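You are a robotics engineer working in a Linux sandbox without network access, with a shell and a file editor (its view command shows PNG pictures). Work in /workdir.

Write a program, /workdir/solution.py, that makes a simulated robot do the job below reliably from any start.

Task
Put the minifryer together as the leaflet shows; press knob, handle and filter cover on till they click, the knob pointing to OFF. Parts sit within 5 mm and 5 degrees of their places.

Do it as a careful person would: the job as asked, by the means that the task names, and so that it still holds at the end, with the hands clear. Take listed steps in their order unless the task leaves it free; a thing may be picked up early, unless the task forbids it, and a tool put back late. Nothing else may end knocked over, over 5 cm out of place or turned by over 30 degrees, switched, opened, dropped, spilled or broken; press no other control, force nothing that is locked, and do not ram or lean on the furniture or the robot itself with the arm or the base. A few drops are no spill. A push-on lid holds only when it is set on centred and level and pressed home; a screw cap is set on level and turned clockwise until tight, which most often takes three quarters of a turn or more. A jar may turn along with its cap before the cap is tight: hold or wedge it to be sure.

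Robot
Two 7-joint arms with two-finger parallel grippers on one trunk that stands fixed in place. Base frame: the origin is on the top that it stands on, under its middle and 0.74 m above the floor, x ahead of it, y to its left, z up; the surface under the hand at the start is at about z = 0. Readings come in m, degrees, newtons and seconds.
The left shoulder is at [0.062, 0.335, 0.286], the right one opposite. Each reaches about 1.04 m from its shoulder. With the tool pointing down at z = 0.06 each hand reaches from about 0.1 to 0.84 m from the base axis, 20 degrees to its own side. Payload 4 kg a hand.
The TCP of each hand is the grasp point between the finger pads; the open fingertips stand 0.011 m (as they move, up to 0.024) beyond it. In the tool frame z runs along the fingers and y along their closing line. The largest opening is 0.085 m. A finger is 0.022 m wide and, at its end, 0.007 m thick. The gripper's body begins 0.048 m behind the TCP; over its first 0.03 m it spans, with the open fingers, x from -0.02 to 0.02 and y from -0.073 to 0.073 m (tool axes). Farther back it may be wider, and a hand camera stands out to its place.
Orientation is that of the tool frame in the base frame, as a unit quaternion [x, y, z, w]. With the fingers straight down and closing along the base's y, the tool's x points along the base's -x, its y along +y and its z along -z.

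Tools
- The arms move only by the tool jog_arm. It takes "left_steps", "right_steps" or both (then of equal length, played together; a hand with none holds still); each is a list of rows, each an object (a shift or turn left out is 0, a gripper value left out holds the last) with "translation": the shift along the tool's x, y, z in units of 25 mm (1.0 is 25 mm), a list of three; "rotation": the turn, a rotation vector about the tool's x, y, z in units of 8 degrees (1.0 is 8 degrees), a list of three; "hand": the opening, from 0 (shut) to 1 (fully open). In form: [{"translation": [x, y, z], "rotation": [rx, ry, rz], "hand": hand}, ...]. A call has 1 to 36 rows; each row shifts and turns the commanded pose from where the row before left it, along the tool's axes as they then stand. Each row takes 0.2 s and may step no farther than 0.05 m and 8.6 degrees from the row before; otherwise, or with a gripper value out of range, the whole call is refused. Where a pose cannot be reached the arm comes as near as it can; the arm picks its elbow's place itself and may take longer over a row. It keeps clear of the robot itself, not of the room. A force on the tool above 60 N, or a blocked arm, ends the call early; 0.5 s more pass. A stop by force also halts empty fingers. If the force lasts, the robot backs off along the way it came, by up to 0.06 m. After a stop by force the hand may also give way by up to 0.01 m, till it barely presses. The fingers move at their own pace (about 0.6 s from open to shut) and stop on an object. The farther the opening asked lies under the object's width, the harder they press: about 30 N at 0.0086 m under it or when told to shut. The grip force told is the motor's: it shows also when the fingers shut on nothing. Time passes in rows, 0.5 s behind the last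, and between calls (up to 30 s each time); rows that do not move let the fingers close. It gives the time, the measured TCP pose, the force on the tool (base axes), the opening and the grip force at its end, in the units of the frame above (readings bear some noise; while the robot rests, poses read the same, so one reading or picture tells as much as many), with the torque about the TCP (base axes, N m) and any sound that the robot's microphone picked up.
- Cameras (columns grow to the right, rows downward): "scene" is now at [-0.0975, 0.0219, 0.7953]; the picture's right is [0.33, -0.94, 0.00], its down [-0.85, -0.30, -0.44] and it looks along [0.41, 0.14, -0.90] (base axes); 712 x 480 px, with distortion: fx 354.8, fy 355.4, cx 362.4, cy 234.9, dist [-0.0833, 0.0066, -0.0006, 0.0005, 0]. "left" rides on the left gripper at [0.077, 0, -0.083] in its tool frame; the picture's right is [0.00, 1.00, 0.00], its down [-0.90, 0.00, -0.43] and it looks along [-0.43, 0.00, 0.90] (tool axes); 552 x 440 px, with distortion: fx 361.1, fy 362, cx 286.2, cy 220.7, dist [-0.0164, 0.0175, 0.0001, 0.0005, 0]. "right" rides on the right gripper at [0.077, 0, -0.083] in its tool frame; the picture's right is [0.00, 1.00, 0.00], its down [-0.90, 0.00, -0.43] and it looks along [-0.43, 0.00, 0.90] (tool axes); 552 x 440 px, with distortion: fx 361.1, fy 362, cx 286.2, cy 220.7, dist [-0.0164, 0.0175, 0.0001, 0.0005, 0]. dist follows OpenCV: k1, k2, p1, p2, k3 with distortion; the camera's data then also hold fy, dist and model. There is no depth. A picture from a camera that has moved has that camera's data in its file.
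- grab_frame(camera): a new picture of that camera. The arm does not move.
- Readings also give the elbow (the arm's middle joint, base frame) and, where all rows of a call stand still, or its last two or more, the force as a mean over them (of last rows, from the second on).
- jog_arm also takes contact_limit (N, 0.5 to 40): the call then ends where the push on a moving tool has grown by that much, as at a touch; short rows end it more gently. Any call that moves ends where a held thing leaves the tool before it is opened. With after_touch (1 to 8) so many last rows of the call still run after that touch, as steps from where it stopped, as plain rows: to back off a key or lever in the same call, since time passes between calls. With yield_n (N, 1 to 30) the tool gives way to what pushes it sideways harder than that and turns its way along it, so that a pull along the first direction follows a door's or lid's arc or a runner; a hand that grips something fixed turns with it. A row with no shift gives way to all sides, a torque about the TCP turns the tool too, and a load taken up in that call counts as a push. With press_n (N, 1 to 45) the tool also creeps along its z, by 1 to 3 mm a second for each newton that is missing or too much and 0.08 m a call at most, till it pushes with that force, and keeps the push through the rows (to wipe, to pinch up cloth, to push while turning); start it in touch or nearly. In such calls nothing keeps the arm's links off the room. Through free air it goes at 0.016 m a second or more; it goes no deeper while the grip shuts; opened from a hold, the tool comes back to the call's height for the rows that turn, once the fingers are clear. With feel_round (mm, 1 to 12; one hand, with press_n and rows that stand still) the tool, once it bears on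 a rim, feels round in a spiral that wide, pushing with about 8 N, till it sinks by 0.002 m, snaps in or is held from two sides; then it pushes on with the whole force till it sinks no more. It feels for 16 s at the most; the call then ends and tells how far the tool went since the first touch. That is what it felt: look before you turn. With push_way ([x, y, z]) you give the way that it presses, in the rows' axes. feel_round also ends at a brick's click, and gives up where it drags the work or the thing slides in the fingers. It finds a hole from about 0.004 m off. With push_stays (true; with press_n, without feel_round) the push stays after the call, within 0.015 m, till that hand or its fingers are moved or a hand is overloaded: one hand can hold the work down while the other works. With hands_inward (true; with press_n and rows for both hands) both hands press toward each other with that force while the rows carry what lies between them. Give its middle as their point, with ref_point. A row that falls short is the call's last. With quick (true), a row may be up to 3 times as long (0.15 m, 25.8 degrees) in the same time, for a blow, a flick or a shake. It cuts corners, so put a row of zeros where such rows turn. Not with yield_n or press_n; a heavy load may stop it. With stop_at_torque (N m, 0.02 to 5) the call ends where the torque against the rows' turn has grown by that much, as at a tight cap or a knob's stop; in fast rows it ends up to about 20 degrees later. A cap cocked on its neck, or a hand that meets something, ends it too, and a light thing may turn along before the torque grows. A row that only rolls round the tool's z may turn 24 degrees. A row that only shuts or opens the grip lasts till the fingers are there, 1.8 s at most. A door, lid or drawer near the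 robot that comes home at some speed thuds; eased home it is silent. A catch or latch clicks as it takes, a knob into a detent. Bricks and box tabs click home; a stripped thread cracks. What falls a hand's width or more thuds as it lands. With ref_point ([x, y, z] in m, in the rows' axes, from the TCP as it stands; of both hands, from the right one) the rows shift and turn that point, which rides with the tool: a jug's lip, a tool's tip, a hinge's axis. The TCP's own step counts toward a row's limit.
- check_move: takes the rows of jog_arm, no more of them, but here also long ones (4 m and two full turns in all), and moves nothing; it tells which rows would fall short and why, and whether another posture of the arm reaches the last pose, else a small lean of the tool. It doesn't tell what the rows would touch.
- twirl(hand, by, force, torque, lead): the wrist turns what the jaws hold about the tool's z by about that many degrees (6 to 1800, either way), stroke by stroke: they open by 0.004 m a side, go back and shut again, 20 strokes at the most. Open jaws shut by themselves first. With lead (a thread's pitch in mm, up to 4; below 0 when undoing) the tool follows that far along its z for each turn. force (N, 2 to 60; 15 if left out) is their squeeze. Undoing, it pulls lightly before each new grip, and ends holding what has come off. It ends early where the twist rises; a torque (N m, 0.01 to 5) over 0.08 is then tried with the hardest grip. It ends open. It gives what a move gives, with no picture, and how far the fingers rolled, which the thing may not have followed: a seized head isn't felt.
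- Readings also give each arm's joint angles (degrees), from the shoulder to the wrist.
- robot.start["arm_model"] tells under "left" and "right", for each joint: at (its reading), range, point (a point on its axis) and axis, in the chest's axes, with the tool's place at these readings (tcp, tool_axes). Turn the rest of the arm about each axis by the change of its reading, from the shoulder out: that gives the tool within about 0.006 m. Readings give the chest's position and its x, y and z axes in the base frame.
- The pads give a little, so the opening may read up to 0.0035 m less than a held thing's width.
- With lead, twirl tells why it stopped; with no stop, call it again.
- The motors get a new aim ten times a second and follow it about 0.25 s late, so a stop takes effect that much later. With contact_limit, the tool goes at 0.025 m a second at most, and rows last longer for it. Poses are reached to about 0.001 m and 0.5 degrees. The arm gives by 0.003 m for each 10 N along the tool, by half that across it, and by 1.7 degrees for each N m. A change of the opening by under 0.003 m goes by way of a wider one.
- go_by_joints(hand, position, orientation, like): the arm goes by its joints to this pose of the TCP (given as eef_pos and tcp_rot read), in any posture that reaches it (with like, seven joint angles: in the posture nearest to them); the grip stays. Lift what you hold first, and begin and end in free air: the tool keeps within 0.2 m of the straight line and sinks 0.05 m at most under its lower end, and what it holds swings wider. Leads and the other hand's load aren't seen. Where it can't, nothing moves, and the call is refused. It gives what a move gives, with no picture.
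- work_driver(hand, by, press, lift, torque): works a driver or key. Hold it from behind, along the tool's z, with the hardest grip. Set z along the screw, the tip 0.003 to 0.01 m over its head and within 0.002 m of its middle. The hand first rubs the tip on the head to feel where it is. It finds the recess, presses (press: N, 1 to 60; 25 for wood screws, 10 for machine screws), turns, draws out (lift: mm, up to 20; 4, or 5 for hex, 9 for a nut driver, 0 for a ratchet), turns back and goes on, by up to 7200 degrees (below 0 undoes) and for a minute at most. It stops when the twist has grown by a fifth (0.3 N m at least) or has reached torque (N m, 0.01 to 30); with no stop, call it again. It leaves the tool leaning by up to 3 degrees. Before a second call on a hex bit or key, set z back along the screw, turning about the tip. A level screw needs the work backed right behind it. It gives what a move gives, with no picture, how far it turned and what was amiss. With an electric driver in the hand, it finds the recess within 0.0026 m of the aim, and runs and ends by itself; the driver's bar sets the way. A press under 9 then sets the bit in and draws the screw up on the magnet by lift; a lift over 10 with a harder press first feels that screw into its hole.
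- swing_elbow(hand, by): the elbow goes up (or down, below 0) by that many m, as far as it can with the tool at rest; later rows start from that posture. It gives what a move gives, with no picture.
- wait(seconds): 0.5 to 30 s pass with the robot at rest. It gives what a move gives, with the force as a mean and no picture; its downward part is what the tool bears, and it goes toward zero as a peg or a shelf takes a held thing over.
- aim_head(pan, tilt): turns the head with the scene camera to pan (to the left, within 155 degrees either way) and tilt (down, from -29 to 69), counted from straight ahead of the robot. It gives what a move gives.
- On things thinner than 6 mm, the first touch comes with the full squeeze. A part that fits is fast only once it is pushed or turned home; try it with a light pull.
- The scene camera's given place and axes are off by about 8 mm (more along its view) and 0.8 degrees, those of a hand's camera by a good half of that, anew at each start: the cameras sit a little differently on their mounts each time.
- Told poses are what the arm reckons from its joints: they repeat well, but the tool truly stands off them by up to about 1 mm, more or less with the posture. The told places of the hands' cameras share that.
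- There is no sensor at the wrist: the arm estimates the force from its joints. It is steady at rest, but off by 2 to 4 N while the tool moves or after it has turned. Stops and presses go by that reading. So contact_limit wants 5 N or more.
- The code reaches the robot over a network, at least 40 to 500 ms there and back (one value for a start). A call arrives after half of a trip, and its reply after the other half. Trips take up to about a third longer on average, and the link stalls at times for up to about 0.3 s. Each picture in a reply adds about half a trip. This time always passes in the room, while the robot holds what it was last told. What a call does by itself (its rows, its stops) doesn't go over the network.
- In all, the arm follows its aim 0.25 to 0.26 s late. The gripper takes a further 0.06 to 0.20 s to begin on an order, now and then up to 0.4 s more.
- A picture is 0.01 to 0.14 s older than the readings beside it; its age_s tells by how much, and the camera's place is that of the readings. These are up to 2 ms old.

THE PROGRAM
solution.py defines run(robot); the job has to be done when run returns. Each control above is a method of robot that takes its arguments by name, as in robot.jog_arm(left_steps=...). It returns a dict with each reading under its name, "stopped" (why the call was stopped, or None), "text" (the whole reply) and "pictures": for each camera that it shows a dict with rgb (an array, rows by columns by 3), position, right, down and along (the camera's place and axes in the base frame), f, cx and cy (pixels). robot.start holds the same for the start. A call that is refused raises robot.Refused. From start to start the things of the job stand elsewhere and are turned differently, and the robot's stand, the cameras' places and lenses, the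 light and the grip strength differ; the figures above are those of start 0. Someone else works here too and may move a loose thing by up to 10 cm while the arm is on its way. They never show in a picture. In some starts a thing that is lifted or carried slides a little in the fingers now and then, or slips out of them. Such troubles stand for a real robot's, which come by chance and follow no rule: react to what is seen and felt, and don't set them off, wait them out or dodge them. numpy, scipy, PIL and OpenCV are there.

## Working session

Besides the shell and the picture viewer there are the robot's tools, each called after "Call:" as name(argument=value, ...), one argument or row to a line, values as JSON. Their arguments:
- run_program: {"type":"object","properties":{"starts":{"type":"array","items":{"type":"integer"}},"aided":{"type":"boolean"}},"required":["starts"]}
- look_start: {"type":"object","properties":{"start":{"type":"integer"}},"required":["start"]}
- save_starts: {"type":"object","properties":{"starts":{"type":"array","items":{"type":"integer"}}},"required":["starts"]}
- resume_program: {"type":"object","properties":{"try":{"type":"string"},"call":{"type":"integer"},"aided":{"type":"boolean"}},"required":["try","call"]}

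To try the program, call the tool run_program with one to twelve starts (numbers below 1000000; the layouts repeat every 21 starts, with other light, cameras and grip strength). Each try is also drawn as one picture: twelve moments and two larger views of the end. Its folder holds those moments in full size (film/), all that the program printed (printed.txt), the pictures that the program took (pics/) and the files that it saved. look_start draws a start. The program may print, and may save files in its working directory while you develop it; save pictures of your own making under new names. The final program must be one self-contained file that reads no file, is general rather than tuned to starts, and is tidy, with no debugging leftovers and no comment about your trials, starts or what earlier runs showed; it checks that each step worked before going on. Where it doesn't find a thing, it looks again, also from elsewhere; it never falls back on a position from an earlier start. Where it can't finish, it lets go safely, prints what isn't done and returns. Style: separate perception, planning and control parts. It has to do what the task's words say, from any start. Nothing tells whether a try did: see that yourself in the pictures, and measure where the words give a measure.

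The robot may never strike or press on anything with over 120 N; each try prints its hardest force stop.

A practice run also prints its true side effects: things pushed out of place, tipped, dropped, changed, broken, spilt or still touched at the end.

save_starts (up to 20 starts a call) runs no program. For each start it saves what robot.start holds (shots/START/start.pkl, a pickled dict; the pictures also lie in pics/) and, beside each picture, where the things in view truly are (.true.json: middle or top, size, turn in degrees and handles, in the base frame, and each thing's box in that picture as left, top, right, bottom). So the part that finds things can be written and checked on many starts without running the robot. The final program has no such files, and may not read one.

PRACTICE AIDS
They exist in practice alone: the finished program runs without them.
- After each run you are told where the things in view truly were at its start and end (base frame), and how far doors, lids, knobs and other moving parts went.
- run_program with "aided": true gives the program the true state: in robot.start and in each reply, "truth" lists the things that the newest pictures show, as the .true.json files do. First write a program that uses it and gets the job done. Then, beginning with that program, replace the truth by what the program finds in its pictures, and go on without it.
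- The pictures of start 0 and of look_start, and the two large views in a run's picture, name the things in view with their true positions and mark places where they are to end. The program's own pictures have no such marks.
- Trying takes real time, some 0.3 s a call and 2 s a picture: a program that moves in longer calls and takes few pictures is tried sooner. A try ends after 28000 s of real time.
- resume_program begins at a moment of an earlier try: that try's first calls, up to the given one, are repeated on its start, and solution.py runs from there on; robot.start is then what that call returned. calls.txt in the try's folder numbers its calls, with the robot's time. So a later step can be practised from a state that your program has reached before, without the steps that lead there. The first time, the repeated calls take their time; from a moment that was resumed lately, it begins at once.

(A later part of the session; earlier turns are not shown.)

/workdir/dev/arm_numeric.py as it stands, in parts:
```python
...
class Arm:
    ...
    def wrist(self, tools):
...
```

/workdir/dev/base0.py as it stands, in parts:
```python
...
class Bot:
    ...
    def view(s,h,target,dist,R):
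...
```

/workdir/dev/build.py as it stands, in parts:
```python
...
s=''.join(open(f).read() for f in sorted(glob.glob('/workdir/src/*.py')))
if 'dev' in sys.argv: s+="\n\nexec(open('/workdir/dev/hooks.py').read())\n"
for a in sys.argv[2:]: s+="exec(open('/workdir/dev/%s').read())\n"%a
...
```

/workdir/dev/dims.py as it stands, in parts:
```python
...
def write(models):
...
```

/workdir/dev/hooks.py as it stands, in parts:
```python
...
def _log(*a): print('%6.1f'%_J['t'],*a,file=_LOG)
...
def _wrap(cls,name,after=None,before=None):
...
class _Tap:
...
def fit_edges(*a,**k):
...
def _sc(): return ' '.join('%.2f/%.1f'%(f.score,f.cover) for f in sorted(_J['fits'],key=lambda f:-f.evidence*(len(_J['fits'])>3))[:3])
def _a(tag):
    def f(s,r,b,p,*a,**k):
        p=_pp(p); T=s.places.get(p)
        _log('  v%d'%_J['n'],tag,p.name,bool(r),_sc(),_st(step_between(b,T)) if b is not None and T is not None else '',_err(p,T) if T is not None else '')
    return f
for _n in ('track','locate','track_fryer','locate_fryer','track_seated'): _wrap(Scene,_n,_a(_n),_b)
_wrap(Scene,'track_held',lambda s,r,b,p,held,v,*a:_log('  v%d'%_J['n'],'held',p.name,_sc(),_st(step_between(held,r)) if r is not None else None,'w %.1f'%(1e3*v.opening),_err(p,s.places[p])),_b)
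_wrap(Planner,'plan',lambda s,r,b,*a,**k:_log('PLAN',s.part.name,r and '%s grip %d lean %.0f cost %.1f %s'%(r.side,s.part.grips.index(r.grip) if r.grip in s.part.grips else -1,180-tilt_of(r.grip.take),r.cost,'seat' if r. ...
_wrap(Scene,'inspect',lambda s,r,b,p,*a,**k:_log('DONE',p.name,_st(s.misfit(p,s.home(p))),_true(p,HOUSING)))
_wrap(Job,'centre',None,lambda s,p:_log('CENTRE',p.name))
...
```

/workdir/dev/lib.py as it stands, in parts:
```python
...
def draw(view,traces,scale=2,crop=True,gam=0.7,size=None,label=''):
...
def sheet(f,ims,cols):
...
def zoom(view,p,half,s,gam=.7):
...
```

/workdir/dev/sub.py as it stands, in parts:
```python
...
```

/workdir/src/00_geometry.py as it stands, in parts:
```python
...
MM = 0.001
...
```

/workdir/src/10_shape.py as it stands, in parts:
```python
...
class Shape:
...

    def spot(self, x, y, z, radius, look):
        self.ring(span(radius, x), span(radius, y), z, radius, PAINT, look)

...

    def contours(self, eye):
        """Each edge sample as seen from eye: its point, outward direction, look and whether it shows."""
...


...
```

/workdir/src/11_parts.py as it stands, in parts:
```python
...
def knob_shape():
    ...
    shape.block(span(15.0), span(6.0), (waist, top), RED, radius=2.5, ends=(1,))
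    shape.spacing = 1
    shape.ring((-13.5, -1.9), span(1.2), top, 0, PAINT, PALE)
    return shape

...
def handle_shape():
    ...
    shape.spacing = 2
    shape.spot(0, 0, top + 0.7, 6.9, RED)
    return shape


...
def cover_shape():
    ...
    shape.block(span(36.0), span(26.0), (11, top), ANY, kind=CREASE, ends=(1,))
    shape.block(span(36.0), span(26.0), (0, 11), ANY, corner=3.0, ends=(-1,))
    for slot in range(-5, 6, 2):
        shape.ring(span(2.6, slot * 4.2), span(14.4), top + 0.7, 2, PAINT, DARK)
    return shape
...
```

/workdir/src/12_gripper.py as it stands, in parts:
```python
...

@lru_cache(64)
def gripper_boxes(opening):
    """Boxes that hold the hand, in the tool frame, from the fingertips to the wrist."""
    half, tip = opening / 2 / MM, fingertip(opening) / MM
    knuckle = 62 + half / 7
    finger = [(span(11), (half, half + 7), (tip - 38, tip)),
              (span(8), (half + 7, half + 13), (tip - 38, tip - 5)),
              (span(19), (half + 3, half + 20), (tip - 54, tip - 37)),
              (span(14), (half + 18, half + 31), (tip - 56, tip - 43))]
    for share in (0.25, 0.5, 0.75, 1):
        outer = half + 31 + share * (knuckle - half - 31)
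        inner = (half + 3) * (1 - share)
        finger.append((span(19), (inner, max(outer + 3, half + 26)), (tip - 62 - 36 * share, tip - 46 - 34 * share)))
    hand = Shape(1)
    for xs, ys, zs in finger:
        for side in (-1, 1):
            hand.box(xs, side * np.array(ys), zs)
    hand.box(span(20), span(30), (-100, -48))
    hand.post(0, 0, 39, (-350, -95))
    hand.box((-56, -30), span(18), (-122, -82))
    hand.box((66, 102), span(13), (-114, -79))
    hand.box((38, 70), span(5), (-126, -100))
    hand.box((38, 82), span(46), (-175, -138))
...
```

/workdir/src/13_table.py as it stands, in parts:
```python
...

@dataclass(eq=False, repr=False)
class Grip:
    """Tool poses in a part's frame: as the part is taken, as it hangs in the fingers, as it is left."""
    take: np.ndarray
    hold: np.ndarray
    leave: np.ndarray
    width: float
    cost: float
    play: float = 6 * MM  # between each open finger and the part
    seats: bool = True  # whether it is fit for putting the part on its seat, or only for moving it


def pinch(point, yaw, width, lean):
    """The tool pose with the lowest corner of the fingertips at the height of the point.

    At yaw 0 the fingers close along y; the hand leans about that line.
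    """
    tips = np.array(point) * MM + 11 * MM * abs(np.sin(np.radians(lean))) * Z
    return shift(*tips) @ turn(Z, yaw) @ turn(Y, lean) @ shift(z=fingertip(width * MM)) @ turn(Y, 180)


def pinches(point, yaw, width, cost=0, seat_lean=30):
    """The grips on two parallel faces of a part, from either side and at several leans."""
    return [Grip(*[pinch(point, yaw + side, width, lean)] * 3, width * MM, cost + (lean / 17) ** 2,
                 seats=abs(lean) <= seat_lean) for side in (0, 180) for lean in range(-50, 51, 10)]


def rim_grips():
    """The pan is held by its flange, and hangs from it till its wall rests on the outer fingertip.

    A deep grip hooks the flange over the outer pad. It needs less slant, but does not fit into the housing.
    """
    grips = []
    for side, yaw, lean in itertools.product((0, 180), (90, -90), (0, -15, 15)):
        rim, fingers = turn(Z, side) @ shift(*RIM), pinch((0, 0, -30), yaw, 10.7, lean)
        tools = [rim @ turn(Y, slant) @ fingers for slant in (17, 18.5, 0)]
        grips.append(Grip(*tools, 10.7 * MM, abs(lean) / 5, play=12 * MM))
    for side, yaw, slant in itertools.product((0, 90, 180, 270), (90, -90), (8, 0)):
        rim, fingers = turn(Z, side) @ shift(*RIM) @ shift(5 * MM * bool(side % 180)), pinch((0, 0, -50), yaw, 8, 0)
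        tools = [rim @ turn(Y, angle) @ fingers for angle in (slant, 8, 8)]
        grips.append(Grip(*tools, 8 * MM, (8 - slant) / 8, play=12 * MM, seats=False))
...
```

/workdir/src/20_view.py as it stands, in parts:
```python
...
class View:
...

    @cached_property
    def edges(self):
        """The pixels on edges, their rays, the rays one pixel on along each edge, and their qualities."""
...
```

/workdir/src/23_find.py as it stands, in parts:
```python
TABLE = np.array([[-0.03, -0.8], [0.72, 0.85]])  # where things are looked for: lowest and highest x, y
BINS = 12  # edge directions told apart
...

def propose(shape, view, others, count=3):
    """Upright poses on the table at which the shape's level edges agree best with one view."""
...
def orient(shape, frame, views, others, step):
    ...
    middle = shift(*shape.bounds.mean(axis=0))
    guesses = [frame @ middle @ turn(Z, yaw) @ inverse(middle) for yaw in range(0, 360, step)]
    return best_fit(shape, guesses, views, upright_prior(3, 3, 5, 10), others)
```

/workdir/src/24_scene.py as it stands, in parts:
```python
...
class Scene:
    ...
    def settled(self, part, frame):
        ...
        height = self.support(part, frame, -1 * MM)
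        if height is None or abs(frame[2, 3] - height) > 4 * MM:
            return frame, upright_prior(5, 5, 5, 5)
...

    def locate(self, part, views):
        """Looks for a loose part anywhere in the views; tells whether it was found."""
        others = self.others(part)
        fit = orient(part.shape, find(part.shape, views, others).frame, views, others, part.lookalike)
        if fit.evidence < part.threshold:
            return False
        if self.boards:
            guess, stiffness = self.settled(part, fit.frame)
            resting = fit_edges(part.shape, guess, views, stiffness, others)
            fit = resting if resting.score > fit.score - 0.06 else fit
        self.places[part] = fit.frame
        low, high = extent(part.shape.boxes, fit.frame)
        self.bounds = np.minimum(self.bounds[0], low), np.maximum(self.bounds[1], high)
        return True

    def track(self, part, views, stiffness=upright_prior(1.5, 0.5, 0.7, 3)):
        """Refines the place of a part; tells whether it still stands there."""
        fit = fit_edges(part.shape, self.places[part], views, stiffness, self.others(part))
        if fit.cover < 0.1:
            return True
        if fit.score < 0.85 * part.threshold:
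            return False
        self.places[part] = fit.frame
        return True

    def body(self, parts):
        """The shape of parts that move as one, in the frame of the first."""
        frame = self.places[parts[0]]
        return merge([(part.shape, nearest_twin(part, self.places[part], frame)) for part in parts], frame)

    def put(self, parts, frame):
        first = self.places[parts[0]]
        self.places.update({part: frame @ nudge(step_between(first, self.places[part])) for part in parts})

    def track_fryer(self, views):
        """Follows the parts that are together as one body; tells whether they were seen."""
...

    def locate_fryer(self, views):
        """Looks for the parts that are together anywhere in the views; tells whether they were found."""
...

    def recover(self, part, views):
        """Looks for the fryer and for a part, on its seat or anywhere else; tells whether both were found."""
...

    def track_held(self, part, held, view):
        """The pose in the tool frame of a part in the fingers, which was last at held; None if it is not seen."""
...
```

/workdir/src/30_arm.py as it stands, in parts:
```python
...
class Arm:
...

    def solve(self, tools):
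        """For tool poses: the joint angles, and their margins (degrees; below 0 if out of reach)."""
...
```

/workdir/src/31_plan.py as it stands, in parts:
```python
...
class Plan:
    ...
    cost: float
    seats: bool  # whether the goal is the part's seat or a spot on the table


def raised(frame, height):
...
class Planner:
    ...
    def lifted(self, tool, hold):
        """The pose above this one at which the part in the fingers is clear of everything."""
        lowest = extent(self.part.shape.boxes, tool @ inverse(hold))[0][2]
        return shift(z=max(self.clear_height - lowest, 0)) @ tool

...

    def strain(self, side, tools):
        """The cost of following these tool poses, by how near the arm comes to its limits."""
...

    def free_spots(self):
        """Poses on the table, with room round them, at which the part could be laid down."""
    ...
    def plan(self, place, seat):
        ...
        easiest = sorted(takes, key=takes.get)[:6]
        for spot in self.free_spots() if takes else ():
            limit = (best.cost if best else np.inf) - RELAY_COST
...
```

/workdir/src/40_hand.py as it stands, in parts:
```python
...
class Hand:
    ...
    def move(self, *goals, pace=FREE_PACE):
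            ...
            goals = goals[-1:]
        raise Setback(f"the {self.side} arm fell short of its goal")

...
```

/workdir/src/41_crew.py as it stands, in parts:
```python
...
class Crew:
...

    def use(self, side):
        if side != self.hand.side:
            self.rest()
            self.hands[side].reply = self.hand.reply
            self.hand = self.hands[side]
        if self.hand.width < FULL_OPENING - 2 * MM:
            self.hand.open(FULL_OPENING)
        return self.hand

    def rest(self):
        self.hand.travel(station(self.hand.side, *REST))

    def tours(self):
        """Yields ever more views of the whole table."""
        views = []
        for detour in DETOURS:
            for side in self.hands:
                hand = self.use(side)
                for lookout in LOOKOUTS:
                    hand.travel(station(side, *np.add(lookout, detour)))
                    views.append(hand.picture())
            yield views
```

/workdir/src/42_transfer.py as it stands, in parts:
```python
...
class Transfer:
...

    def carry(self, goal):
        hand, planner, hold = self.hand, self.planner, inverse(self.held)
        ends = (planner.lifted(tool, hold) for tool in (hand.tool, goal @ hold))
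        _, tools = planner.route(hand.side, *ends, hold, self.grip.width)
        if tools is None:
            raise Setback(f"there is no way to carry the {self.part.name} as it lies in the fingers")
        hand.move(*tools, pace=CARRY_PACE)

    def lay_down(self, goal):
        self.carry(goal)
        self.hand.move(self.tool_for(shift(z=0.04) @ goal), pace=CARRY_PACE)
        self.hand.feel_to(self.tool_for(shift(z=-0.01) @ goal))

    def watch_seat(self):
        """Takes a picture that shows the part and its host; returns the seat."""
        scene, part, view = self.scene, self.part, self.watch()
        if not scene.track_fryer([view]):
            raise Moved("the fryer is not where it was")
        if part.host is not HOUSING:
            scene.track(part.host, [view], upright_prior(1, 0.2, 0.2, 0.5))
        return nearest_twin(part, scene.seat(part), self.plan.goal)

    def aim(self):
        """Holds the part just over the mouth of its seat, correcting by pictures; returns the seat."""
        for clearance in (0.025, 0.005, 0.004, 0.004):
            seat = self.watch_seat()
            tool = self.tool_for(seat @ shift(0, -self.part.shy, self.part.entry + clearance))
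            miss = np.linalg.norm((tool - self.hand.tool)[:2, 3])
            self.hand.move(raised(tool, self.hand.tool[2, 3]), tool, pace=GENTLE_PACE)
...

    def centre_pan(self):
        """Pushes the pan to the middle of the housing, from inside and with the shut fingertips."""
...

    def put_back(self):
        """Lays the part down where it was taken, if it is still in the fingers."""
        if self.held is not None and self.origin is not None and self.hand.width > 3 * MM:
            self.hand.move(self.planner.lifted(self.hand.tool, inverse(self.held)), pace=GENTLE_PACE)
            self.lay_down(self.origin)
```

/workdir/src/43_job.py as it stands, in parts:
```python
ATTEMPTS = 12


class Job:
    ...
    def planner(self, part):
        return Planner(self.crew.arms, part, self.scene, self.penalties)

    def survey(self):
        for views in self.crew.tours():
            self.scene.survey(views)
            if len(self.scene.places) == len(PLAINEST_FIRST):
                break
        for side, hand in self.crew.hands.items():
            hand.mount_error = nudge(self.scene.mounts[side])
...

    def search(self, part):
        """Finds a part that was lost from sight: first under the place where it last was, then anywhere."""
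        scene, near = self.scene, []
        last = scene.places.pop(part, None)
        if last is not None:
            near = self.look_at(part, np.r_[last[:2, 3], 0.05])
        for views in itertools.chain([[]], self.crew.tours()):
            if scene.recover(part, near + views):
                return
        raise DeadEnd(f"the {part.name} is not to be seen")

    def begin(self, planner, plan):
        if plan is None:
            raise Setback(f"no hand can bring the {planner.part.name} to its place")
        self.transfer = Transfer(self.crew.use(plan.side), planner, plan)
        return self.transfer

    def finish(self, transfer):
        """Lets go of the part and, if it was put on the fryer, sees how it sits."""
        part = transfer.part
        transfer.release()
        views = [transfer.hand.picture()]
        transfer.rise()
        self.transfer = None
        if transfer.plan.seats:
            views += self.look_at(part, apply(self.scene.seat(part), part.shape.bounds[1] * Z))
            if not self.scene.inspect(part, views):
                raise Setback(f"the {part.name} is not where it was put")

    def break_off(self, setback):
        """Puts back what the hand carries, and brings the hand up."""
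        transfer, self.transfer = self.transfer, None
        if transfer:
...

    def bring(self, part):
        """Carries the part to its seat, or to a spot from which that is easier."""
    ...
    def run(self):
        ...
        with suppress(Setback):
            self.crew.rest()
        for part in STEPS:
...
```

View /tmp/s.png

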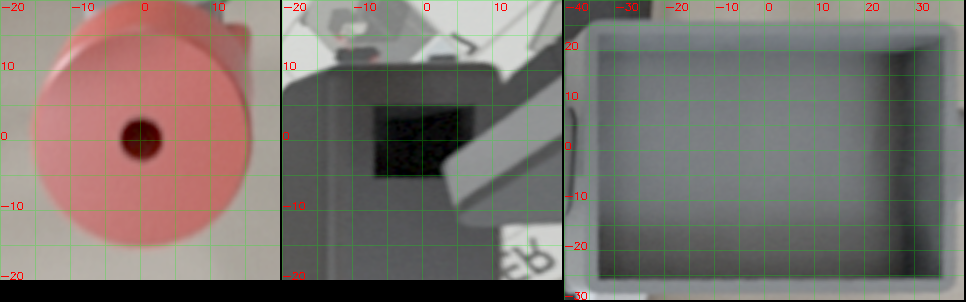

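```bash
cd /workdir/dev && python - <<'E' 2>&1 | tail -20
from sub import *
# ---- shapes
between('10','    @cached_property\n    def plan','    def contours','''    @lru_cache
    def top_view(self, rest):
        """How the shape looks from above when it is tipped round x and y by the angles of rest.

        Gives its pose on the ground at the origin, some 70 points on its upper edges, and their directions.
        """
        frame = turn(X, rest[0]) @ turn(Y, rest[1])
        low, high = extent(self.boxes, frame)
        frame = shift(*-(low + high)[:2] / 2, -low[2]) @ frame
        up, edges = frame[2, :3], self.edges
        points, tangent = self.contours(10 * up)[0], edges["tangent"] @ frame[:3, :3].T
        widened = self.boxes[self.opaque] + span(4 * MM)[:, None] * (np.abs(up) < 0.1)
        hidden = rays_blocked(10 * up, points + 6 * MM * up, widened).any(axis=1)
        upward = np.maximum(edges["face_a"] @ up, edges["face_b"] @ up * (edges["kind"] != PAINT)) > 0.6
        index = np.flatnonzero((upward | (edges["kind"] == WIRE)) & (np.abs(tangent[:, 2]) < 0.7) & ~hidden)
        picked, distance = [index[0]], np.inf
        for _ in range(min(len(index), 70) - 1):
            distance = np.minimum(distance, np.linalg.norm(points[index] - points[picked[-1]], axis=1))
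            picked.append(index[distance.argmax()])
        return frame, apply(frame, points[picked]), np.degrees(np.arctan2(tangent[picked, 1], tangent[picked, 0]))

''')
sub('10','''    def spot(self, x, y, z, radius, look):
        self.ring(span(radius, x), span(radius, y), z, radius, PAINT, look)''','''    def spot(self, x, y, z, radius, look, up=1):
        self.ring(span(radius, x), span(radius, y), z, radius, PAINT, look, up=up)''')
sub('11','''    shape.spacing = 1
    shape.ring((-13.5''','''    shape.spacing = 1
    shape.spot(0, 0, 0, 3.0, DARK, up=-1)
    shape.ring((-13.5''')
sub('11','''top + 0.7, 6.9, RED)
''','''top + 0.7, 6.9, RED)
    shape.ring(span(7.2), span(5.1), 0, 0, PAINT, DARK, up=-1)
''')
sub('11','''corner=3.0, ends=(-1,))
''','''corner=3.0, ends=(-1,))
    shape.ring(span(33.6), span(23.6), 0, 0, PAINT, DARK, up=-1)
''')
# ---- find
sub('23','TABLE = np.array([[-0.03, -0.8], [0.72, 0.85]])  # where things are looked for: lowest and highest x, y','TABLE = np.array([[-0.03, -0.8, 0.004], [0.72, 0.85, 0.004]])  # two corners of the area where things are looked for')
between('23','def propose',None,'''def propose(shape, view, others, rest, floor, count=3):
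    """The poses, resting so on that floor, at which the shape's upper edges agree best with one view."""
    cell = 4 * MM if np.ptp(shape.bounds, axis=0).max() > 0.12 else 2 * MM
    resting, outline, directions = shape.top_view(rest)
    points, ground = np.concatenate([outline, apply(resting, shape.mesh)]), floor[0, 2]
    heights = np.round(points[:, 2] / (2 * cell)) * 2 * cell + ground
    pad = int(np.linalg.norm(points[:, :2], axis=1).max() / cell) + 2
    grid = np.stack(np.meshgrid(*(np.arange(*ends, 0.02) for ends in floor.T[:2]), [heights.mean()]), -1).reshape(-1, 3)
    seen = grid[view.sees(grid) & (np.linalg.norm(grid - view.pose[:3, 3], axis=1) < 0.8), :2]
    if not len(seen):
        return []
    covered = 255 - view.free
    for other, place in others:
        tops = apply(place, box_corners(other.boxes))[..., 2].max(axis=1)
        covered |= view.silhouette(other.boxes[tops > ground + 3 * MM], place)
    keep = cv2.dilate(covered, None, iterations=2).T[tuple(view.edges[0].T)] == 0
    corner = seen.min(axis=0) - 0.02
    rows, columns = size = ((np.ptp(seen, axis=0) + 0.04) / cell).astype(int)
    maps = {z: edge_map(view, keep, z, corner - pad * cell, size + 2 * pad, cell) for z in set(heights)}
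    best, best_yaw = np.zeros(size, np.int16), np.zeros(size, np.float32)
    for yaw in np.linspace(0, 360, 3 * pad + 8, endpoint=False):
        offsets = np.round(apply(turn(Z, yaw), points)[:, :2] / cell).astype(int) + pad
        layers = list(np.round((directions + yaw) / 180 * BINS).astype(int) % BINS) + [BINS] * len(shape.mesh)
        total = np.zeros(size, np.int16)
        for (x, y), layer, z in zip(offsets, layers, heights):
            total += maps[z][layer, x:x + rows, y:y + columns]
        best_yaw[total > best] = yaw
        best = np.maximum(best, total)
    found = []
    for _ in range(count):
        x, y = np.unravel_index(best.argmax(), size)
        frame = shift(*(corner + cell * np.array([x, y])), ground) @ turn(Z, best_yaw[x, y]) @ resting
        found.append(Fit(frame, best[x, y] / 100 / len(outline), 1))
        best[max(x - 8, 0):x + 9, max(y - 8, 0):y + 9] = 0
    return found


def find(shape, views, others, stiffness=upright_prior(4, 4, 5, 5), rest=(0, 0), floor=TABLE):
    """The pose, resting about so on that floor, at which the shape fits the views best."""
    proposals = [fit for view in views for fit in propose(shape, view, others, rest, floor)]
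    proposals.sort(key=lambda fit: -fit.score)
    return best_fit(shape, [proposal.frame for proposal in proposals[:10]], views, stiffness, others)


def orient(shape, frame, views, others, step, rolls=(0,)):
    """The best fit among the shape's turns round its middle, which may look much alike."""
    middle = shift(*shape.bounds.mean(axis=0))
    guesses = [frame @ middle @ turn(Y, roll) @ turn(Z, yaw) @ inverse(middle)
               for roll in rolls for yaw in range(0, 360, step)]
    return best_fit(shape, guesses, views, upright_prior(3, 3, 5, 10), others)


''')
# ---- table
between('13','@dataclass(eq=False, repr=False)\nclass Part','STEPS =','''@dataclass(eq=False, repr=False)
class Part:
    name: str
    shape: Shape
    threshold: float  # the score at which it counts as seen
    host: "Part" = None  # what it is put on
    seat: np.ndarray = None  # its place in the host's frame
    grips: list = ()  # for when it stands upright
    holds: list = ()  # for when it lies anyhow: a point between two faces, their normal and their distance
    rests: tuple = ()  # the turns round x and y in which it may lie after a fall, besides upright
    floor: float = None  # the height of a level face that fallen parts may come to lie on
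    entry: float = 0.0  # how far above its seat it first meets the host
    drop: float = 0.0  # how far above its seat the fingers are stopped, and let go
    shy: float = 0.0  # how far in front of its seat it comes down, to pass the control head
    slack: float = np.inf  # off its seat by more than this, it is shifted to the middle
    twins: tuple = (0,)  # the turns that leave it the same
    lookalike: int = 90  # turned by multiples of this, it may be mistaken for itself
    clicks: bool = False


HOUSING = Part("housing", housing_shape(), 0.48)
PAN = Part("pan", pan_shape(), 0.5, HOUSING, shift(z=21 * MM),
           grips=rim_grips(),
           holds=[((side * 78.5, 0, 78), X, 10.7) for side in (-1, 1)] + [((0, side * 83.5, 78), Y, 10.7) for side in (-1, 1)],
           rests=((84, 0), (0, 84)), floor=3 * MM, entry=103 * MM, slack=1.6 * MM, twins=(0, 180))
HEAD = Part("control head", head_shape(), 0.5, HOUSING, shift(0, 113 * MM, 28 * MM),
            grips=pinches((0, 0, 113), 0, 46),
            holds=[((x, 0, z), Y, 46) for x in (-15, 0, 15) for z in (90, 118)] + [((0, 0, 50), X, 58)],
            rests=((-90, 0), (0, 90), (0, -90)), entry=94 * MM, slack=3.2 * MM)
KNOB = Part("knob", knob_shape(), 0.45, HEAD, shift(z=146.5 * MM),
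            grips=pinches((0, 0, 11.5), 0, 12),
            holds=[((0, 0, 5), apply(turn(Z, yaw), X), 32) for yaw in range(0, 180, 30)],
            rests=((180, 0), (135, 0), (-135, 0), (90, 0), (-90, 0), (0, 95), (0, -95)),
            entry=8 * MM, lookalike=20, clicks=True)
BASKET = Part("basket", basket_shape(), 0.5, HOUSING, shift(0, -4.5 * MM, 35 * MM),
              grips=pinches((0, -77, 82), 90, 22, seat_lean=10),
              holds=[((0, y, 89), X, 22) for y in (-77, -108)],
              rests=((-90, 0), (0, 90), (0, -90), (166, 0)), floor=2 * MM, entry=87 * MM, drop=4 * MM)
HANDLE = Part("handle", handle_shape(), 0.62, BASKET, shift(0, -108 * MM, 91.5 * MM),
              grips=pinches((0, -3, 3), 90, 26) + pinches((0, -36, 3), 90, 26, seat_lean=-1)
              + pinches((0, -70, 3), 90, 26, cost=1, seat_lean=-1),
              holds=[((0, y, 9), *faces) for y in (-3, -36, -70) for faces in ((X, 26), (Z, 18))],
              rests=((0, 180), (0, 90), (0, -90)), entry=12 * MM, slack=2.8 * MM, clicks=True)
LID = Part("lid", lid_shape(), 0.6, HOUSING, shift(z=114 * MM),
           grips=pinches((0, -8, 31), 0, 16),
           holds=[((0, -8, 39), Y, 16)],
           floor=26 * MM, entry=8 * MM, shy=6 * MM, slack=2.5 * MM)
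FILTER = Part("filter", filter_shape(), 0.55, LID, shift(0, 52 * MM, 26 * MM),
              grips=pinches((0, 0, 3), 90, 57, seat_lean=20) + pinches((0, 0, 3), 0, 37, cost=2, seat_lean=20),
              holds=[((0, 0, 4.3), X, 57), ((-15, 0, 4.3), Y, 37), ((15, 0, 4.3), Y, 37)],
              rests=((90, 0), (0, 90)), entry=10 * MM, drop=6.5 * MM, twins=(0, 180))
COVER = Part("filter cover", cover_shape(), 0.66, LID, shift(0, 52 * MM, 26 * MM),
             grips=pinches((0, 0, 3), 90, 72),
             holds=[((0, 0, 6.5), X, 72)] + [((x, 0, 6.5), Y, 52) for x in (-20, 0, 20)],
             rests=((180, 0), (90, 0), (0, 90)), entry=10 * MM, twins=(0, 180), clicks=True)

''')
# ---- scene
between('24','    def locate(self','    def track(self','''    def locate(self, part, views):
        """Looks for a part that stands on the table; tells whether it was found."""
        others = self.others(part)
        fit = orient(part.shape, find(part.shape, views, others).frame, views, others, part.lookalike)
        return self.accept(part, fit, views, part.threshold)

    def locate_fallen(self, part, views, margin):
        """Looks for a part that may lie anyhow and anywhere; tells whether it was found by that margin."""
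        self.places.pop(part, None)
        others, seat = self.others(part), self.seat(part)
        floors = [TABLE] + [apply(place, other.floor * Z) + np.outer((-0.09, 0.09), X + Y)
                            for other, place in self.places.items() if other.floor]
        fits = [find(part.shape, views, others, upright_prior(5, 5, 12, 12), rest, floor)
                for rest in ((0, 0), *part.rests) for floor in floors]
        guesses = [seat @ shift(x * MM, y * MM, z) for x, y in AROUND for z in (0, part.entry)]
        fits.append(best_fit(part.shape, guesses, views, upright_prior(4, 4, 5, 5), others))
        fits.sort(key=lambda fit: -fit.evidence)
        fits += [orient(part.shape, fit.frame, views, others, part.lookalike, [roll])
                 for fit in fits[:2] for roll in range(0, 360, 90)]
        fit = max(fits, key=lambda fit: fit.evidence + 0.01 * fit.frame[2, 2])
        return self.accept(part, fit, views, part.threshold + margin)

    def accept(self, part, fit, views, threshold):
        if fit.evidence < threshold:
            return False
        if self.boards:
            guess, stiffness = self.settled(part, fit.frame)
            resting = fit_edges(part.shape, guess, views, stiffness, self.others(part))
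            fit = resting if resting.score > fit.score - 0.06 else fit
        self.places[part] = fit.frame
        low, high = extent(part.shape.boxes, fit.frame)
        self.bounds = np.minimum(self.bounds[0], low), np.maximum(self.bounds[1], high)
        return True

''')
sub('23','''def orient(shape, frame, views, others, step, rolls=(0,)):''','def orient(shape, frame, views, others, step, roll=0):')
sub('23','''inverse(middle)
               for roll in rolls for yaw in range(0, 360, step)]''','inverse(middle) for yaw in range(0, 360, step)]')
sub('24','part.lookalike, [roll])','part.lookalike, roll)')
sub('24','abs(frame[2, 3] - height) > 4 * MM:','abs(frame[2, 3] - height) > 4 * MM or tilt_of(frame) > 15:')
between('24','    def recover','    def track_held','')
between('24','    def track_fryer','    def locate_fryer','''    def track_fryer(self, views, follow=True):
        """Follows the parts that are together as one body; tells whether they are about where they were."""
        whole, frame, others = self.body(self.fryer), self.places[HOUSING], self.others(*self.fryer)
        fit = fit_edges(whole, frame, views, upright_prior(1, 0.3, 0.1, 0.5), others, FINE)
        if fit.cover < 0.2:
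            return True
        guesses = [frame @ shift(x * MM, y * MM) for x, y in AROUND[:1 if fit.score > 0.55 else None] * 2]
        moved = best_fit(whole, guesses, views, upright_prior(4, 0.3, 0.1, 2), others)
        fit = moved if moved.score > fit.score + 0.06 / min(fit.cover, 1) else fit
        if follow and fit.score > 0.33:
            self.put(self.fryer, fit.frame)
        return fit.score > 0.33

''')
sub('42','scene.track_fryer([view]):','scene.track_fryer([view], follow=part is not PAN):  # the pan hides too much of the housing')
between('43','        for views in itertools.chain','        raise DeadEnd(f"the {part.name} is not to be seen")','''        for far in itertools.chain([[]], self.crew.tours()):
            views = near + far
            if not scene.track_fryer(views):
                scene.locate_fryer(views)
            if scene.locate_fallen(part, views, margin=0 if far else 0.08):
                return
''')
sub('dev/hooks.py',"('track','locate',","('track','locate','locate_fallen',")
E
cat > t_fall.py <<'E'
# t_fall.py run first : locate_fallen on the 10 tour views starting at picture 'first'
from lib import *
R,n=sys.argv[1],int(sys.argv[2]); S=state(R,n); V=[pic(R,k,S) for k in range(n,n+10)]; S0=state(R,10)
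tr={}
for v in V:
    for t in v.d['truth']:
        if t['name'] in NAMES: tr[NAMES[t['name']][0]]=(t,*NAMES[t['name']][1:])
ims=[]
for p in PLAINEST_FIRST:
    if p in (HOUSING,PAN) or (len(sys.argv)>3 and p.name.split()[-1] not in sys.argv[3:]): continue
    seat=S.seat; S.seat=S.home; t0=time.time(); ok=S.locate_fallen(p,V,-1); T=S.places[p]; f=judge(p.shape,T,V,S.others(p)); t,y,z=tr[p]
    print('%-13s %.2f/%.1f (thr %.2f) err %s tilt %.0f/%d  %.0fs'%(p.name,f.score,f.cover,p.threshold,((apply(T,np.array([0,-y,z])*MM)-t['centre'])*1e3).round(),tilt_of(T),t['tilt'],time.time()-t0),flush=True)
    b=max((Trace(v,p.shape,T,S.others(p)) for v in V),key=lambda t:len(t.index)); ims.append(draw(b.view,[b],size=200,label=p.name))
sheet('/tmp/s%s.png'%R[-2:],ims,7)
E
(python t_fall.py 022_start86 49 > /tmp/a.txt 2>&1 &); python t_fall.py 022_start89 72 2>&1 | tail; sleep 20; tail /tmp/a.txt
```

```text
lid           0.83/4.5 (thr 0.60) err [-1. -0. -1.] tilt 7/7  11s
control head  0.33/1.7 (thr 0.50) err [-230.  462.  -18.] tilt 91/7  26s
basket        0.55/2.5 (thr 0.50) err [-1. -1.  1.] tilt 6/4  38s
filter cover  0.81/4.8 (thr 0.66) err [-1. -0. -1.] tilt 9/9  24s
handle        0.73/3.3 (thr 0.62) err [-2. -1. -1.] tilt 88/90  22s
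knob          0.70/4.5 (thr 0.45) err [-1. -1.  0.] tilt 1/0  46s
filter        0.74/3.8 (thr 0.55) err [ 1. -1. -1.] tilt 1/0  16s
lid           0.88/5.5 (thr 0.60) err [-0.  1. -0.] tilt 0/0  10s
control head  0.64/3.3 (thr 0.50) err [-1.  0.  1.] tilt 3/3  29s
basket        0.48/1.7 (thr 0.50) err [   63. -1283.    19.] tilt 90/166  35s
filter cover  0.86/3.0 (thr 0.66) err [-1.  1. -1.] tilt 0/0  23s
handle        0.51/1.8 (thr 0.62) err [  307. -1045.    61.] tilt 74/0  22s
knob          0.75/4.0 (thr 0.45) err [-0. -0.  0.] tilt 157/157  44s
filter        0.75/0.6 (thr 0.55) err [ 20. 442.   2.] tilt 171/90  17s
```

```bash
cd /workdir/dev && python - <<'E' 2>&1 | tail -20
from lib import *
ims=[]
def z(R,n,pts,half):
    S=state(R,n); V=[pic(R,k,S) for k in range(n,n+10)]
    for p in pts:
        vs=[v for v in V if v.sees(np.array([p]))[0]]; vs.sort(key=lambda v:np.linalg.norm(v.pose[:3,3]-p)); print(p,len(vs))
        for v in (vs*2)[:2]: ims.append(zoom(v,p,half,130/half))
z('022_start86',49,[(.235,.266,.009),(.324,-.286,.019),(.344,.156,.02)],60); z('022_start86',49,[(.444,.51,.04)],100); z('022_start89',72,[(.507,-.26,.08)],120);z('022_start86',49,[(.447,.105,.016)],40)
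sheet('/tmp/s.png',ims,6)
E
```

```text
(0.235, 0.266, 0.009) 5
(0.324, -0.286, 0.019) 5
(0.344, 0.156, 0.02) 4
(0.444, 0.51, 0.04) 4
(0.507, -0.26, 0.08) 5
(0.447, 0.105, 0.016) 6
```

View /tmp/s.png

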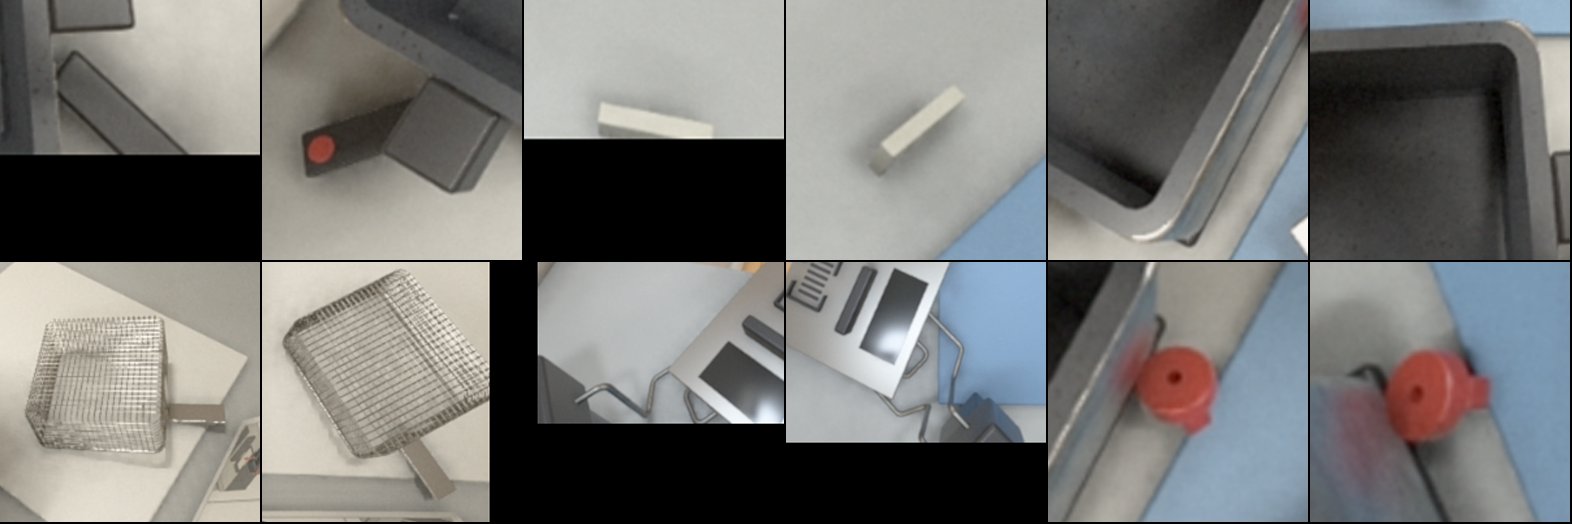

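```bash
cd /workdir/dev && python - <<'E' 2>&1 | tail -20
from sub import *
between('24','    def locate(self','    def track(self','''    def locate(self, part, views):
        """Looks for a part that stands on the table."""
        others = self.others(part)
        fit = orient(part.shape, find(part.shape, views, others).frame, views, others, part.lookalike)
        if fit.evidence > part.threshold:
            self.accept(part, fit, views)

    def find_fallen(self, part, views):
        """The best fit of a part that may lie anyhow and anywhere."""
        others, seat = self.others(part), self.seat(part)
        floors = [TABLE] + [apply(place, other.floor * Z) + np.outer((-0.09, 0.09), X + Y)
                            for other, place in self.places.items() if other.floor]
        fits = [find(part.shape, views, others, upright_prior(5, 5, 12, 12), rest, floor)
                for rest in ((0, 0), *part.rests) for floor in floors]
        guesses = [seat @ shift(x * MM, y * MM, z) for x, y in AROUND for z in (0, part.entry)]
        fits.append(best_fit(part.shape, guesses, views, upright_prior(4, 4, 5, 5), others))
        fits.sort(key=lambda fit: -fit.evidence)
        fits += [orient(part.shape, fit.frame, views, others, part.lookalike, roll)
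                 for fit in fits[:2] for roll in range(0, 360, 90)]
        return max(fits, key=lambda fit: fit.evidence + 0.01 * fit.frame[2, 2])

    def accept(self, part, fit, views):
        """Enters a part that was found."""
        if self.boards:
            guess, stiffness = self.settled(part, fit.frame)
            resting = fit_edges(part.shape, guess, views, stiffness, self.others(part))
            fit = resting if resting.score > fit.score - 0.06 else fit
        self.places[part] = fit.frame
        low, high = extent(part.shape.boxes, fit.frame)
        self.bounds = np.minimum(self.bounds[0], low), np.maximum(self.bounds[1], high)

''')
between('43','    def survey','        for side, hand in self.crew','''    def survey(self):
        for views in itertools.accumulate(self.crew.tours()):
            self.scene.survey(views)
            if len(self.scene.places) == len(PLAINEST_FIRST):
                break
''')
between('43','    def search','    def begin','''    def search(self, part):
        """Finds a part that was lost from sight. It is believed only where it has been seen from nearby."""
        scene, views, visited, tours = self.scene, [], [], self.crew.tours()
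        middle, last = part.shape.bounds.mean(axis=0), scene.places.pop(part, None)
        hunch = None if last is None else np.r_[apply(last, middle)[:2], 0.05]
        for _ in range(SEARCHES):
            visited += [] if hunch is None else [hunch]
            views += next(tours, []) if hunch is None else self.look_at(part, hunch)
            if not scene.track_fryer(views):
                scene.locate_fryer(views)
            fit = scene.find_fallen(part, views)
            hunch = apply(fit.frame, middle)
            distance = min((np.linalg.norm(hunch - point) for point in visited), default=np.inf)
            if fit.score > part.threshold and fit.cover > 0.9 and distance < 0.15:
                scene.accept(part, fit, views)
                return
            if fit.evidence < 0.8 * part.threshold or distance < 0.04:
                hunch = None
        raise DeadEnd(f"the {part.name} is not to be seen")

''')
sub('43','ATTEMPTS = 12\n','ATTEMPTS = 12  # moves for each part\nSEARCHES = 9  # rounds of pictures for a part that is lost\n')
between('41','    def tours',None,'''    def tours(self):
        """Yields sets of views of the whole table, each from other places."""
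        for detour in DETOURS:
            views = []
            for side in self.hands:
                hand = self.use(side)
                for lookout in LOOKOUTS:
                    with suppress(Setback):
                        hand.travel(station(side, *np.add(lookout, detour)))
                        views.append(hand.picture())
            yield views


''')
between('41','    def use','    def tours','''    def use(self, side):
        if side != self.hand.side:
            self.rest(self.hand)
            self.hand = self.hands[side]
        if self.hand.width < FULL_OPENING - 2 * MM:
            self.hand.open(FULL_OPENING)
        return self.hand

    @staticmethod
    def rest(hand):
        hand.travel(station(hand.side, *REST))

''')
sub('43','self.crew.rest()','self.crew.rest(self.crew.hand)')
sub('dev/hooks.py',"('track','locate','locate_fallen',","('track','accept','find_fallen',")
sub('dev/hooks.py',"bool(r),_sc()","'%.2f/%.1f at %s tilt %.0f'%(r.score,r.cover,r.frame[:3,3].round(3),tilt_of(r.frame)) if isinstance(r,Fit) else bool(r),_sc()")
# ---- arm FK
sub('30','''    def solve(self''','''    def tool(self, joints):
        """The tool pose at these joint angles."""
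        swing, pitch, _, elbow, *wrist = joints * self.signs
        frame = shift(*self.shoulder) @ turn(Z, swing) @ turn(Y, pitch) @ shift(0, self.offset, self.upper)
        frame = frame @ turn(Y, elbow) @ shift(z=self.fore) @ turn(Z, wrist[0]) @ turn(Y, wrist[1]) @ turn(Z, wrist[2])
        return frame @ pose(self.upright[:3, :3]) @ shift(*-self.wrist_in_tool[:3])

    def solve(self''')
# ---- planner
sub('31','''        """The pose above this one at which the part in the fingers is clear of everything."""
        lowest = extent(self.part.shape.boxes, tool @ inverse(hold))[0][2]
''','''        """The pose above this one at which the hand and the part in it are clear of everything."""
        lowest = min(extent(self.part.shape.boxes, tool @ inverse(hold))[0][2], extent(gripper_boxes(0), tool)[0][2])
''')
sub('31','''    def strain(self''','''    def swing(self, side, start, end, hold):
        """The way from one tool pose to another on which the joints turn evenly, however the part tips."""
        first, last = self.arms[side].solve([start, end])[0]
        postures = np.linspace(first, last, int(np.abs(last - first).max() / 12) + 2)
        return [self.lifted(self.arms[side].tool(joints), hold) for joints in postures]

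    def strain(self''')
sub('31','''    seats: bool  # whether the goal is the part's seat or a spot on the table
''','''    seats: bool  # whether the goal is the part's seat
    then: "Plan" = None  # what the other hand does with it, if the goal is in the air
''')
s=open('/workdir/src/31_plan.py').read().rstrip()
open('/workdir/src/31_plan.py','w').write(s+'\n\n\n')
open('/workdir/src/32_righting.py','w').write('''MEETING_POINTS = (0.38, 0, 0.42), (0.44, 0, 0.38)  # where one hand may pass a part to the other
PASSING_ROOM = 0.13  # how far a hand stands back before it takes a part over, or after it has let go


def makeshift_grips(part, place):
    """Grips for a part that lies anyhow: across those of its faces that stand about upright."""
    boxes, grips = part.shape.boxes, []
    ground = extent(boxes, place)[0][2]
    for (point, normal, width), side, lean in itertools.product(part.holds, (1, -1), range(-45, 46, 15)):
        across, width = side * place[:3, :3] @ normal, width * MM
        if abs(across[2]) > 0.5:
            continue
        along = unit(across * across[2] - Z)
        axes = pose(np.c_[np.cross(across, along), across, along], apply(place, np.multiply(point, MM))) @ turn(Y, lean)
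        for depth in np.arange(12, -3, -2) * MM:
            tool = axes @ shift(z=depth - fingertip(width))
            if (extent(gripper_boxes(width), tool)[0][2] > ground + 2.5 * MM
                    and separation(gripper_boxes(width + 2 * Grip.play), tool, boxes, place) > 1 * MM):
                cost = (lean / 25) ** 2 + 8 * across[2] ** 2 + 60 * (12 * MM - depth)
                grips.append(Grip(*[inverse(place) @ tool] * 3, width, cost, seats=False))
                break
    return grips


class RightingPlanner(Planner):
    """Plans how a part that has fallen over, or lies in a tight spot, is stood upright where there is room."""

    def ways_to_stand(self, grips):
        """For each hand and grip that can stand the part upright, the cheapest plan."""
        slanted = [(side, grip) for side, grip in grips if grip.take[2, 2] < -0.6]
        plans = sorted(self.ways_to_leave(self.free_spots, slanted, False), key=lambda plan: -plan.cost)
        return {(plan.side, plan.grip): plan for plan in plans}

    def meeting(self, side, grip, then):
        """The cheapest plan that holds the part out for the other hand."""
        room = min(separation(gripper_boxes(a), grip.take, gripper_boxes(b), then.grip.take)
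                   for a, b in ((grip.width, then.grip.width), (grip.width, FULL_OPENING), (FULL_OPENING, then.grip.width)))
        best = Plan(side, grip, np.eye(4), np.inf, False)
        if room < 4 * MM or grip.take[:3, 2] @ then.grip.take[:3, 2] > 0.1:
            return best
        across = unit(self.arms[then.side].shoulder - self.arms[side].shoulder)
        facing = Rotation.align_vectors([across], [grip.take[:3, 2] - then.grip.take[:3, 2]])[0].as_matrix()
        between = pose(facing) @ shift(*-(grip.take + then.grip.take)[:3, 3] / 2)
        for point, roll in itertools.product(MEETING_POINTS, range(0, 360, 30)):
            goal = shift(*point) @ turn(across, roll) @ between
            ways = [[goal @ one.take, goal @ one.take @ shift(z=-PASSING_ROOM)] for one in (grip, then.grip)]
            cost = self.strain(side, ways[0]) + self.strain(then.side, ways[1]) + 100 * max(0.015 - room, 0)
            if cost < best.cost and min(self.clearance(gripper_boxes(FULL_OPENING), ways[0] + ways[1]),
                                        self.clearance(self.part.shape.boxes, [goal])) > 0.04:
                best = Plan(side, grip, goal, cost, False, then)
        return best

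    def plan_righting(self, place):
        """The best plan that stands the part upright, with one hand or else with both; None if there is none."""
        takes = self.ways_to_take(place, itertools.product(self.arms, makeshift_grips(self.part, place)))
        plans = [replace(plan, cost=plan.cost + takes[key]) for key, plan in self.ways_to_stand(takes).items()]
        best = min(plans, key=lambda plan: plan.cost, default=None)
        standings = self.ways_to_stand(itertools.product(self.arms, makeshift_grips(self.part, np.eye(4))))
        pairs = [(takes[side, grip] + then.grip.cost + then.cost + RELAY_COST, side, grip, then)
                 for side, grip in takes for then in standings.values() if then.side != side]
        for cost, *pair in sorted(pairs, key=lambda pair: pair[0]):
            if best and cost > best.cost - 0.3:
                break
            plan = self.meeting(*pair)
            if plan.cost + cost < (best.cost if best else np.inf):
                best = replace(plan, cost=plan.cost + cost)
        return best


''')
sub('31','    def free_spots(self):','    @cached_property\n    def free_spots(self):')
sub('31','self.free_spots() if','self.free_spots if')
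# ---- control
between('42','    def carry','    def lay_down','''    def carry(self, goal):
        hand, planner, hold = self.hand, self.planner, inverse(self.held)
        ends, tools = [planner.lifted(tool, hold) for tool in (hand.tool, goal @ hold)], None
        if max(tilt_of(tool @ self.held) for tool in ends) < 30:
            tools = planner.route(hand.side, *ends, hold, self.grip.width)[1]
        hand.move(*tools or planner.swing(hand.side, *ends, hold), pace=CARRY_PACE)

    def take_over(self, giver):
        """Takes hold of the part that the other hand holds out."""
        hand = self.hand
        hand.travel(self.scene.places[self.part] @ self.grip.take @ shift(z=-PASSING_ROOM))
        giver.watch()
        place = self.scene.places[self.part]
        hand.move(place @ self.grip.take @ shift(z=-0.05), pace=CARRY_PACE)
        if hand.feel_to(place @ self.grip.take):
            raise Setback(f"the fingers met something on their way to the {self.part.name}")
        hand.open(0)
        self.check_grip()
        self.held, self.origin = inverse(hand.tool) @ place, self.plan.goal

    def stand_back(self):
        """Leaves the part to the other hand."""
        self.held = None
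        self.hand.open(FULL_OPENING)
        self.hand.follow([self.hand.tool @ shift(z=-PASSING_ROOM)], CARRY_PACE)
        Crew.rest(self.hand)

''')
between('42','    def put_back',None,'''    def put_back(self):
        """Lays the part down, if it is still in the fingers: where it was taken, or else right below."""
        hand = self.hand
        if self.held is not None and self.origin is not None and hand.width > 3 * MM:
            try:
                hand.follow([self.planner.lifted(hand.tool, inverse(self.held))], GENTLE_PACE)
                self.lay_down(self.origin)
            except Setback:
                lowest = extent(self.part.shape.boxes, hand.tool @ self.held)[0][2]
                hand.feel_to(shift(z=-lowest * (hand.width > 3 * MM)) @ hand.tool)


''')
between('43','    def bring','    def centre','''    def pass_on(self, giver):
        """Hands the part over to the other hand; returns that hand's transfer."""
        plan = giver.plan.then
        taker = Transfer(self.crew.hands[plan.side], giver.planner, plan)
        giver.carry(giver.plan.goal)
        giver.watch()
        try:
            taker.take_over(giver)
        except Setback:
            taker.stand_back()
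            raise
        self.transfer, self.crew.hand = taker, taker.hand
        giver.stand_back()
        taker.watch()
        return taker

    def bring(self, part):
        """Carries the part to its seat, or to a spot from which that is easier."""
        planner, place = self.planner(part), self.scene.places[part]
        plan = planner.plan(place, self.scene.seat(part)) if tilt_of(place) < 30 else None
        transfer = self.begin(planner, plan or planner.plan_righting(place))
        transfer.take()
        transfer.lift()
        if transfer.plan.then:
            transfer = self.pass_on(transfer)
        if transfer.plan.seats:
            transfer.insert()
            self.clicked |= {part} if part.clicks else set()
        else:
            transfer.lay_down(transfer.plan.goal)
        self.finish(transfer)

''')
between('43','    def finish','    def break_off','''    def finish(self, transfer):
        """Lets go of the part and sees how it has come to lie."""
        part = transfer.part
        transfer.release()
        view = transfer.hand.picture()
        transfer.rise()
        self.transfer = None
        if not transfer.plan.seats:
            self.search(part)
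            return
        top = apply(self.scene.seat(part), part.shape.bounds[1] * Z)
        if not self.scene.inspect(part, [view] + self.look_at(part, top)):
            raise Setback(f"the {part.name} is not where it was put")

''')
sub('43','return Planner(','return RightingPlanner(')
sub('dev/hooks.py',"_wrap(Scene,'inspect'","_wrap(RightingPlanner,'plan_righting',lambda s,r,b,T:_log('PLAN',s.part.name,'RIGHTING tilt %.0f'%tilt_of(T),r and '%s w%.0f lean %.0f cost %.1f %s'%(r.side,r.grip.width*1e3,180-tilt_of(T@r.grip.take),r.cost,'PASS' if r.then else 'one')))\n_wrap(Scene,'inspect'")
sub('40','''        raise Setback(f"the {self.side} arm fell short of its goal")''','''        raise Setback(f"the {self.side} arm fell short of its goal by {distance / MM:.0f} mm and {angle:.0f} degrees")''')
E
cat > t_right.py <<'E'
from t_plan import *
rng=np.random.default_rng(0)
for n in map(int,sys.argv[1:]):
    arms,S=scene_of(n)
    for p in STEPS:
        line='';t0=time.time()
        for rest in p.rests:
            pl=RightingPlanner(arms,p,S,defaultdict(float)); c=apply(S.places[p],p.shape.bounds.mean(axis=0)*(1,1,0))
            T=shift(*c[:2],.008)@turn(Z,rng.uniform(0,360))@p.shape.top_view(rest)[0]; r=pl.plan_righting(T)
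            line+=' %s:%s'%(rest,r and '%.1f%s'%(r.cost,'P' if r.then else ''))
        print(n,p.name,line.replace(', ',','),'%.0fs'%(time.time()-t0)); S.places[p]=S.seat(p); S.fryer.append(p)
E
(python t_right.py 45 > /tmp/a.txt 2>&1 &); python t_right.py 42 2>&1 | tail -8|cut -c1-200; sleep 10; tail -8 /tmp/a.txt|cut -c1-200
```

```text
42 pan  (84,0):None (0,84):None 2s
42 control head  (-90,0):None (0,90):6.5P (0,-90):8.8 10s
42 knob  (180,0):6.3P (135,0):6.1P (-135,0):6.1P (90,0):8.4P (-90,0):4.0 (0,95):8.4P (0,-95):3.9 128s
42 basket  (-90,0):4.7P (0,90):None (0,-90):None (166,0):6.1P 8s
42 handle  (0,180):5.6P (0,90):4.6P (0,-90):4.8P 16s
42 lid  0s
42 filter  (90,0):None (0,90):4.1 25s
42 filter cover  (180,0):5.7P (90,0):6.3P (0,90):4.8P 54s
```

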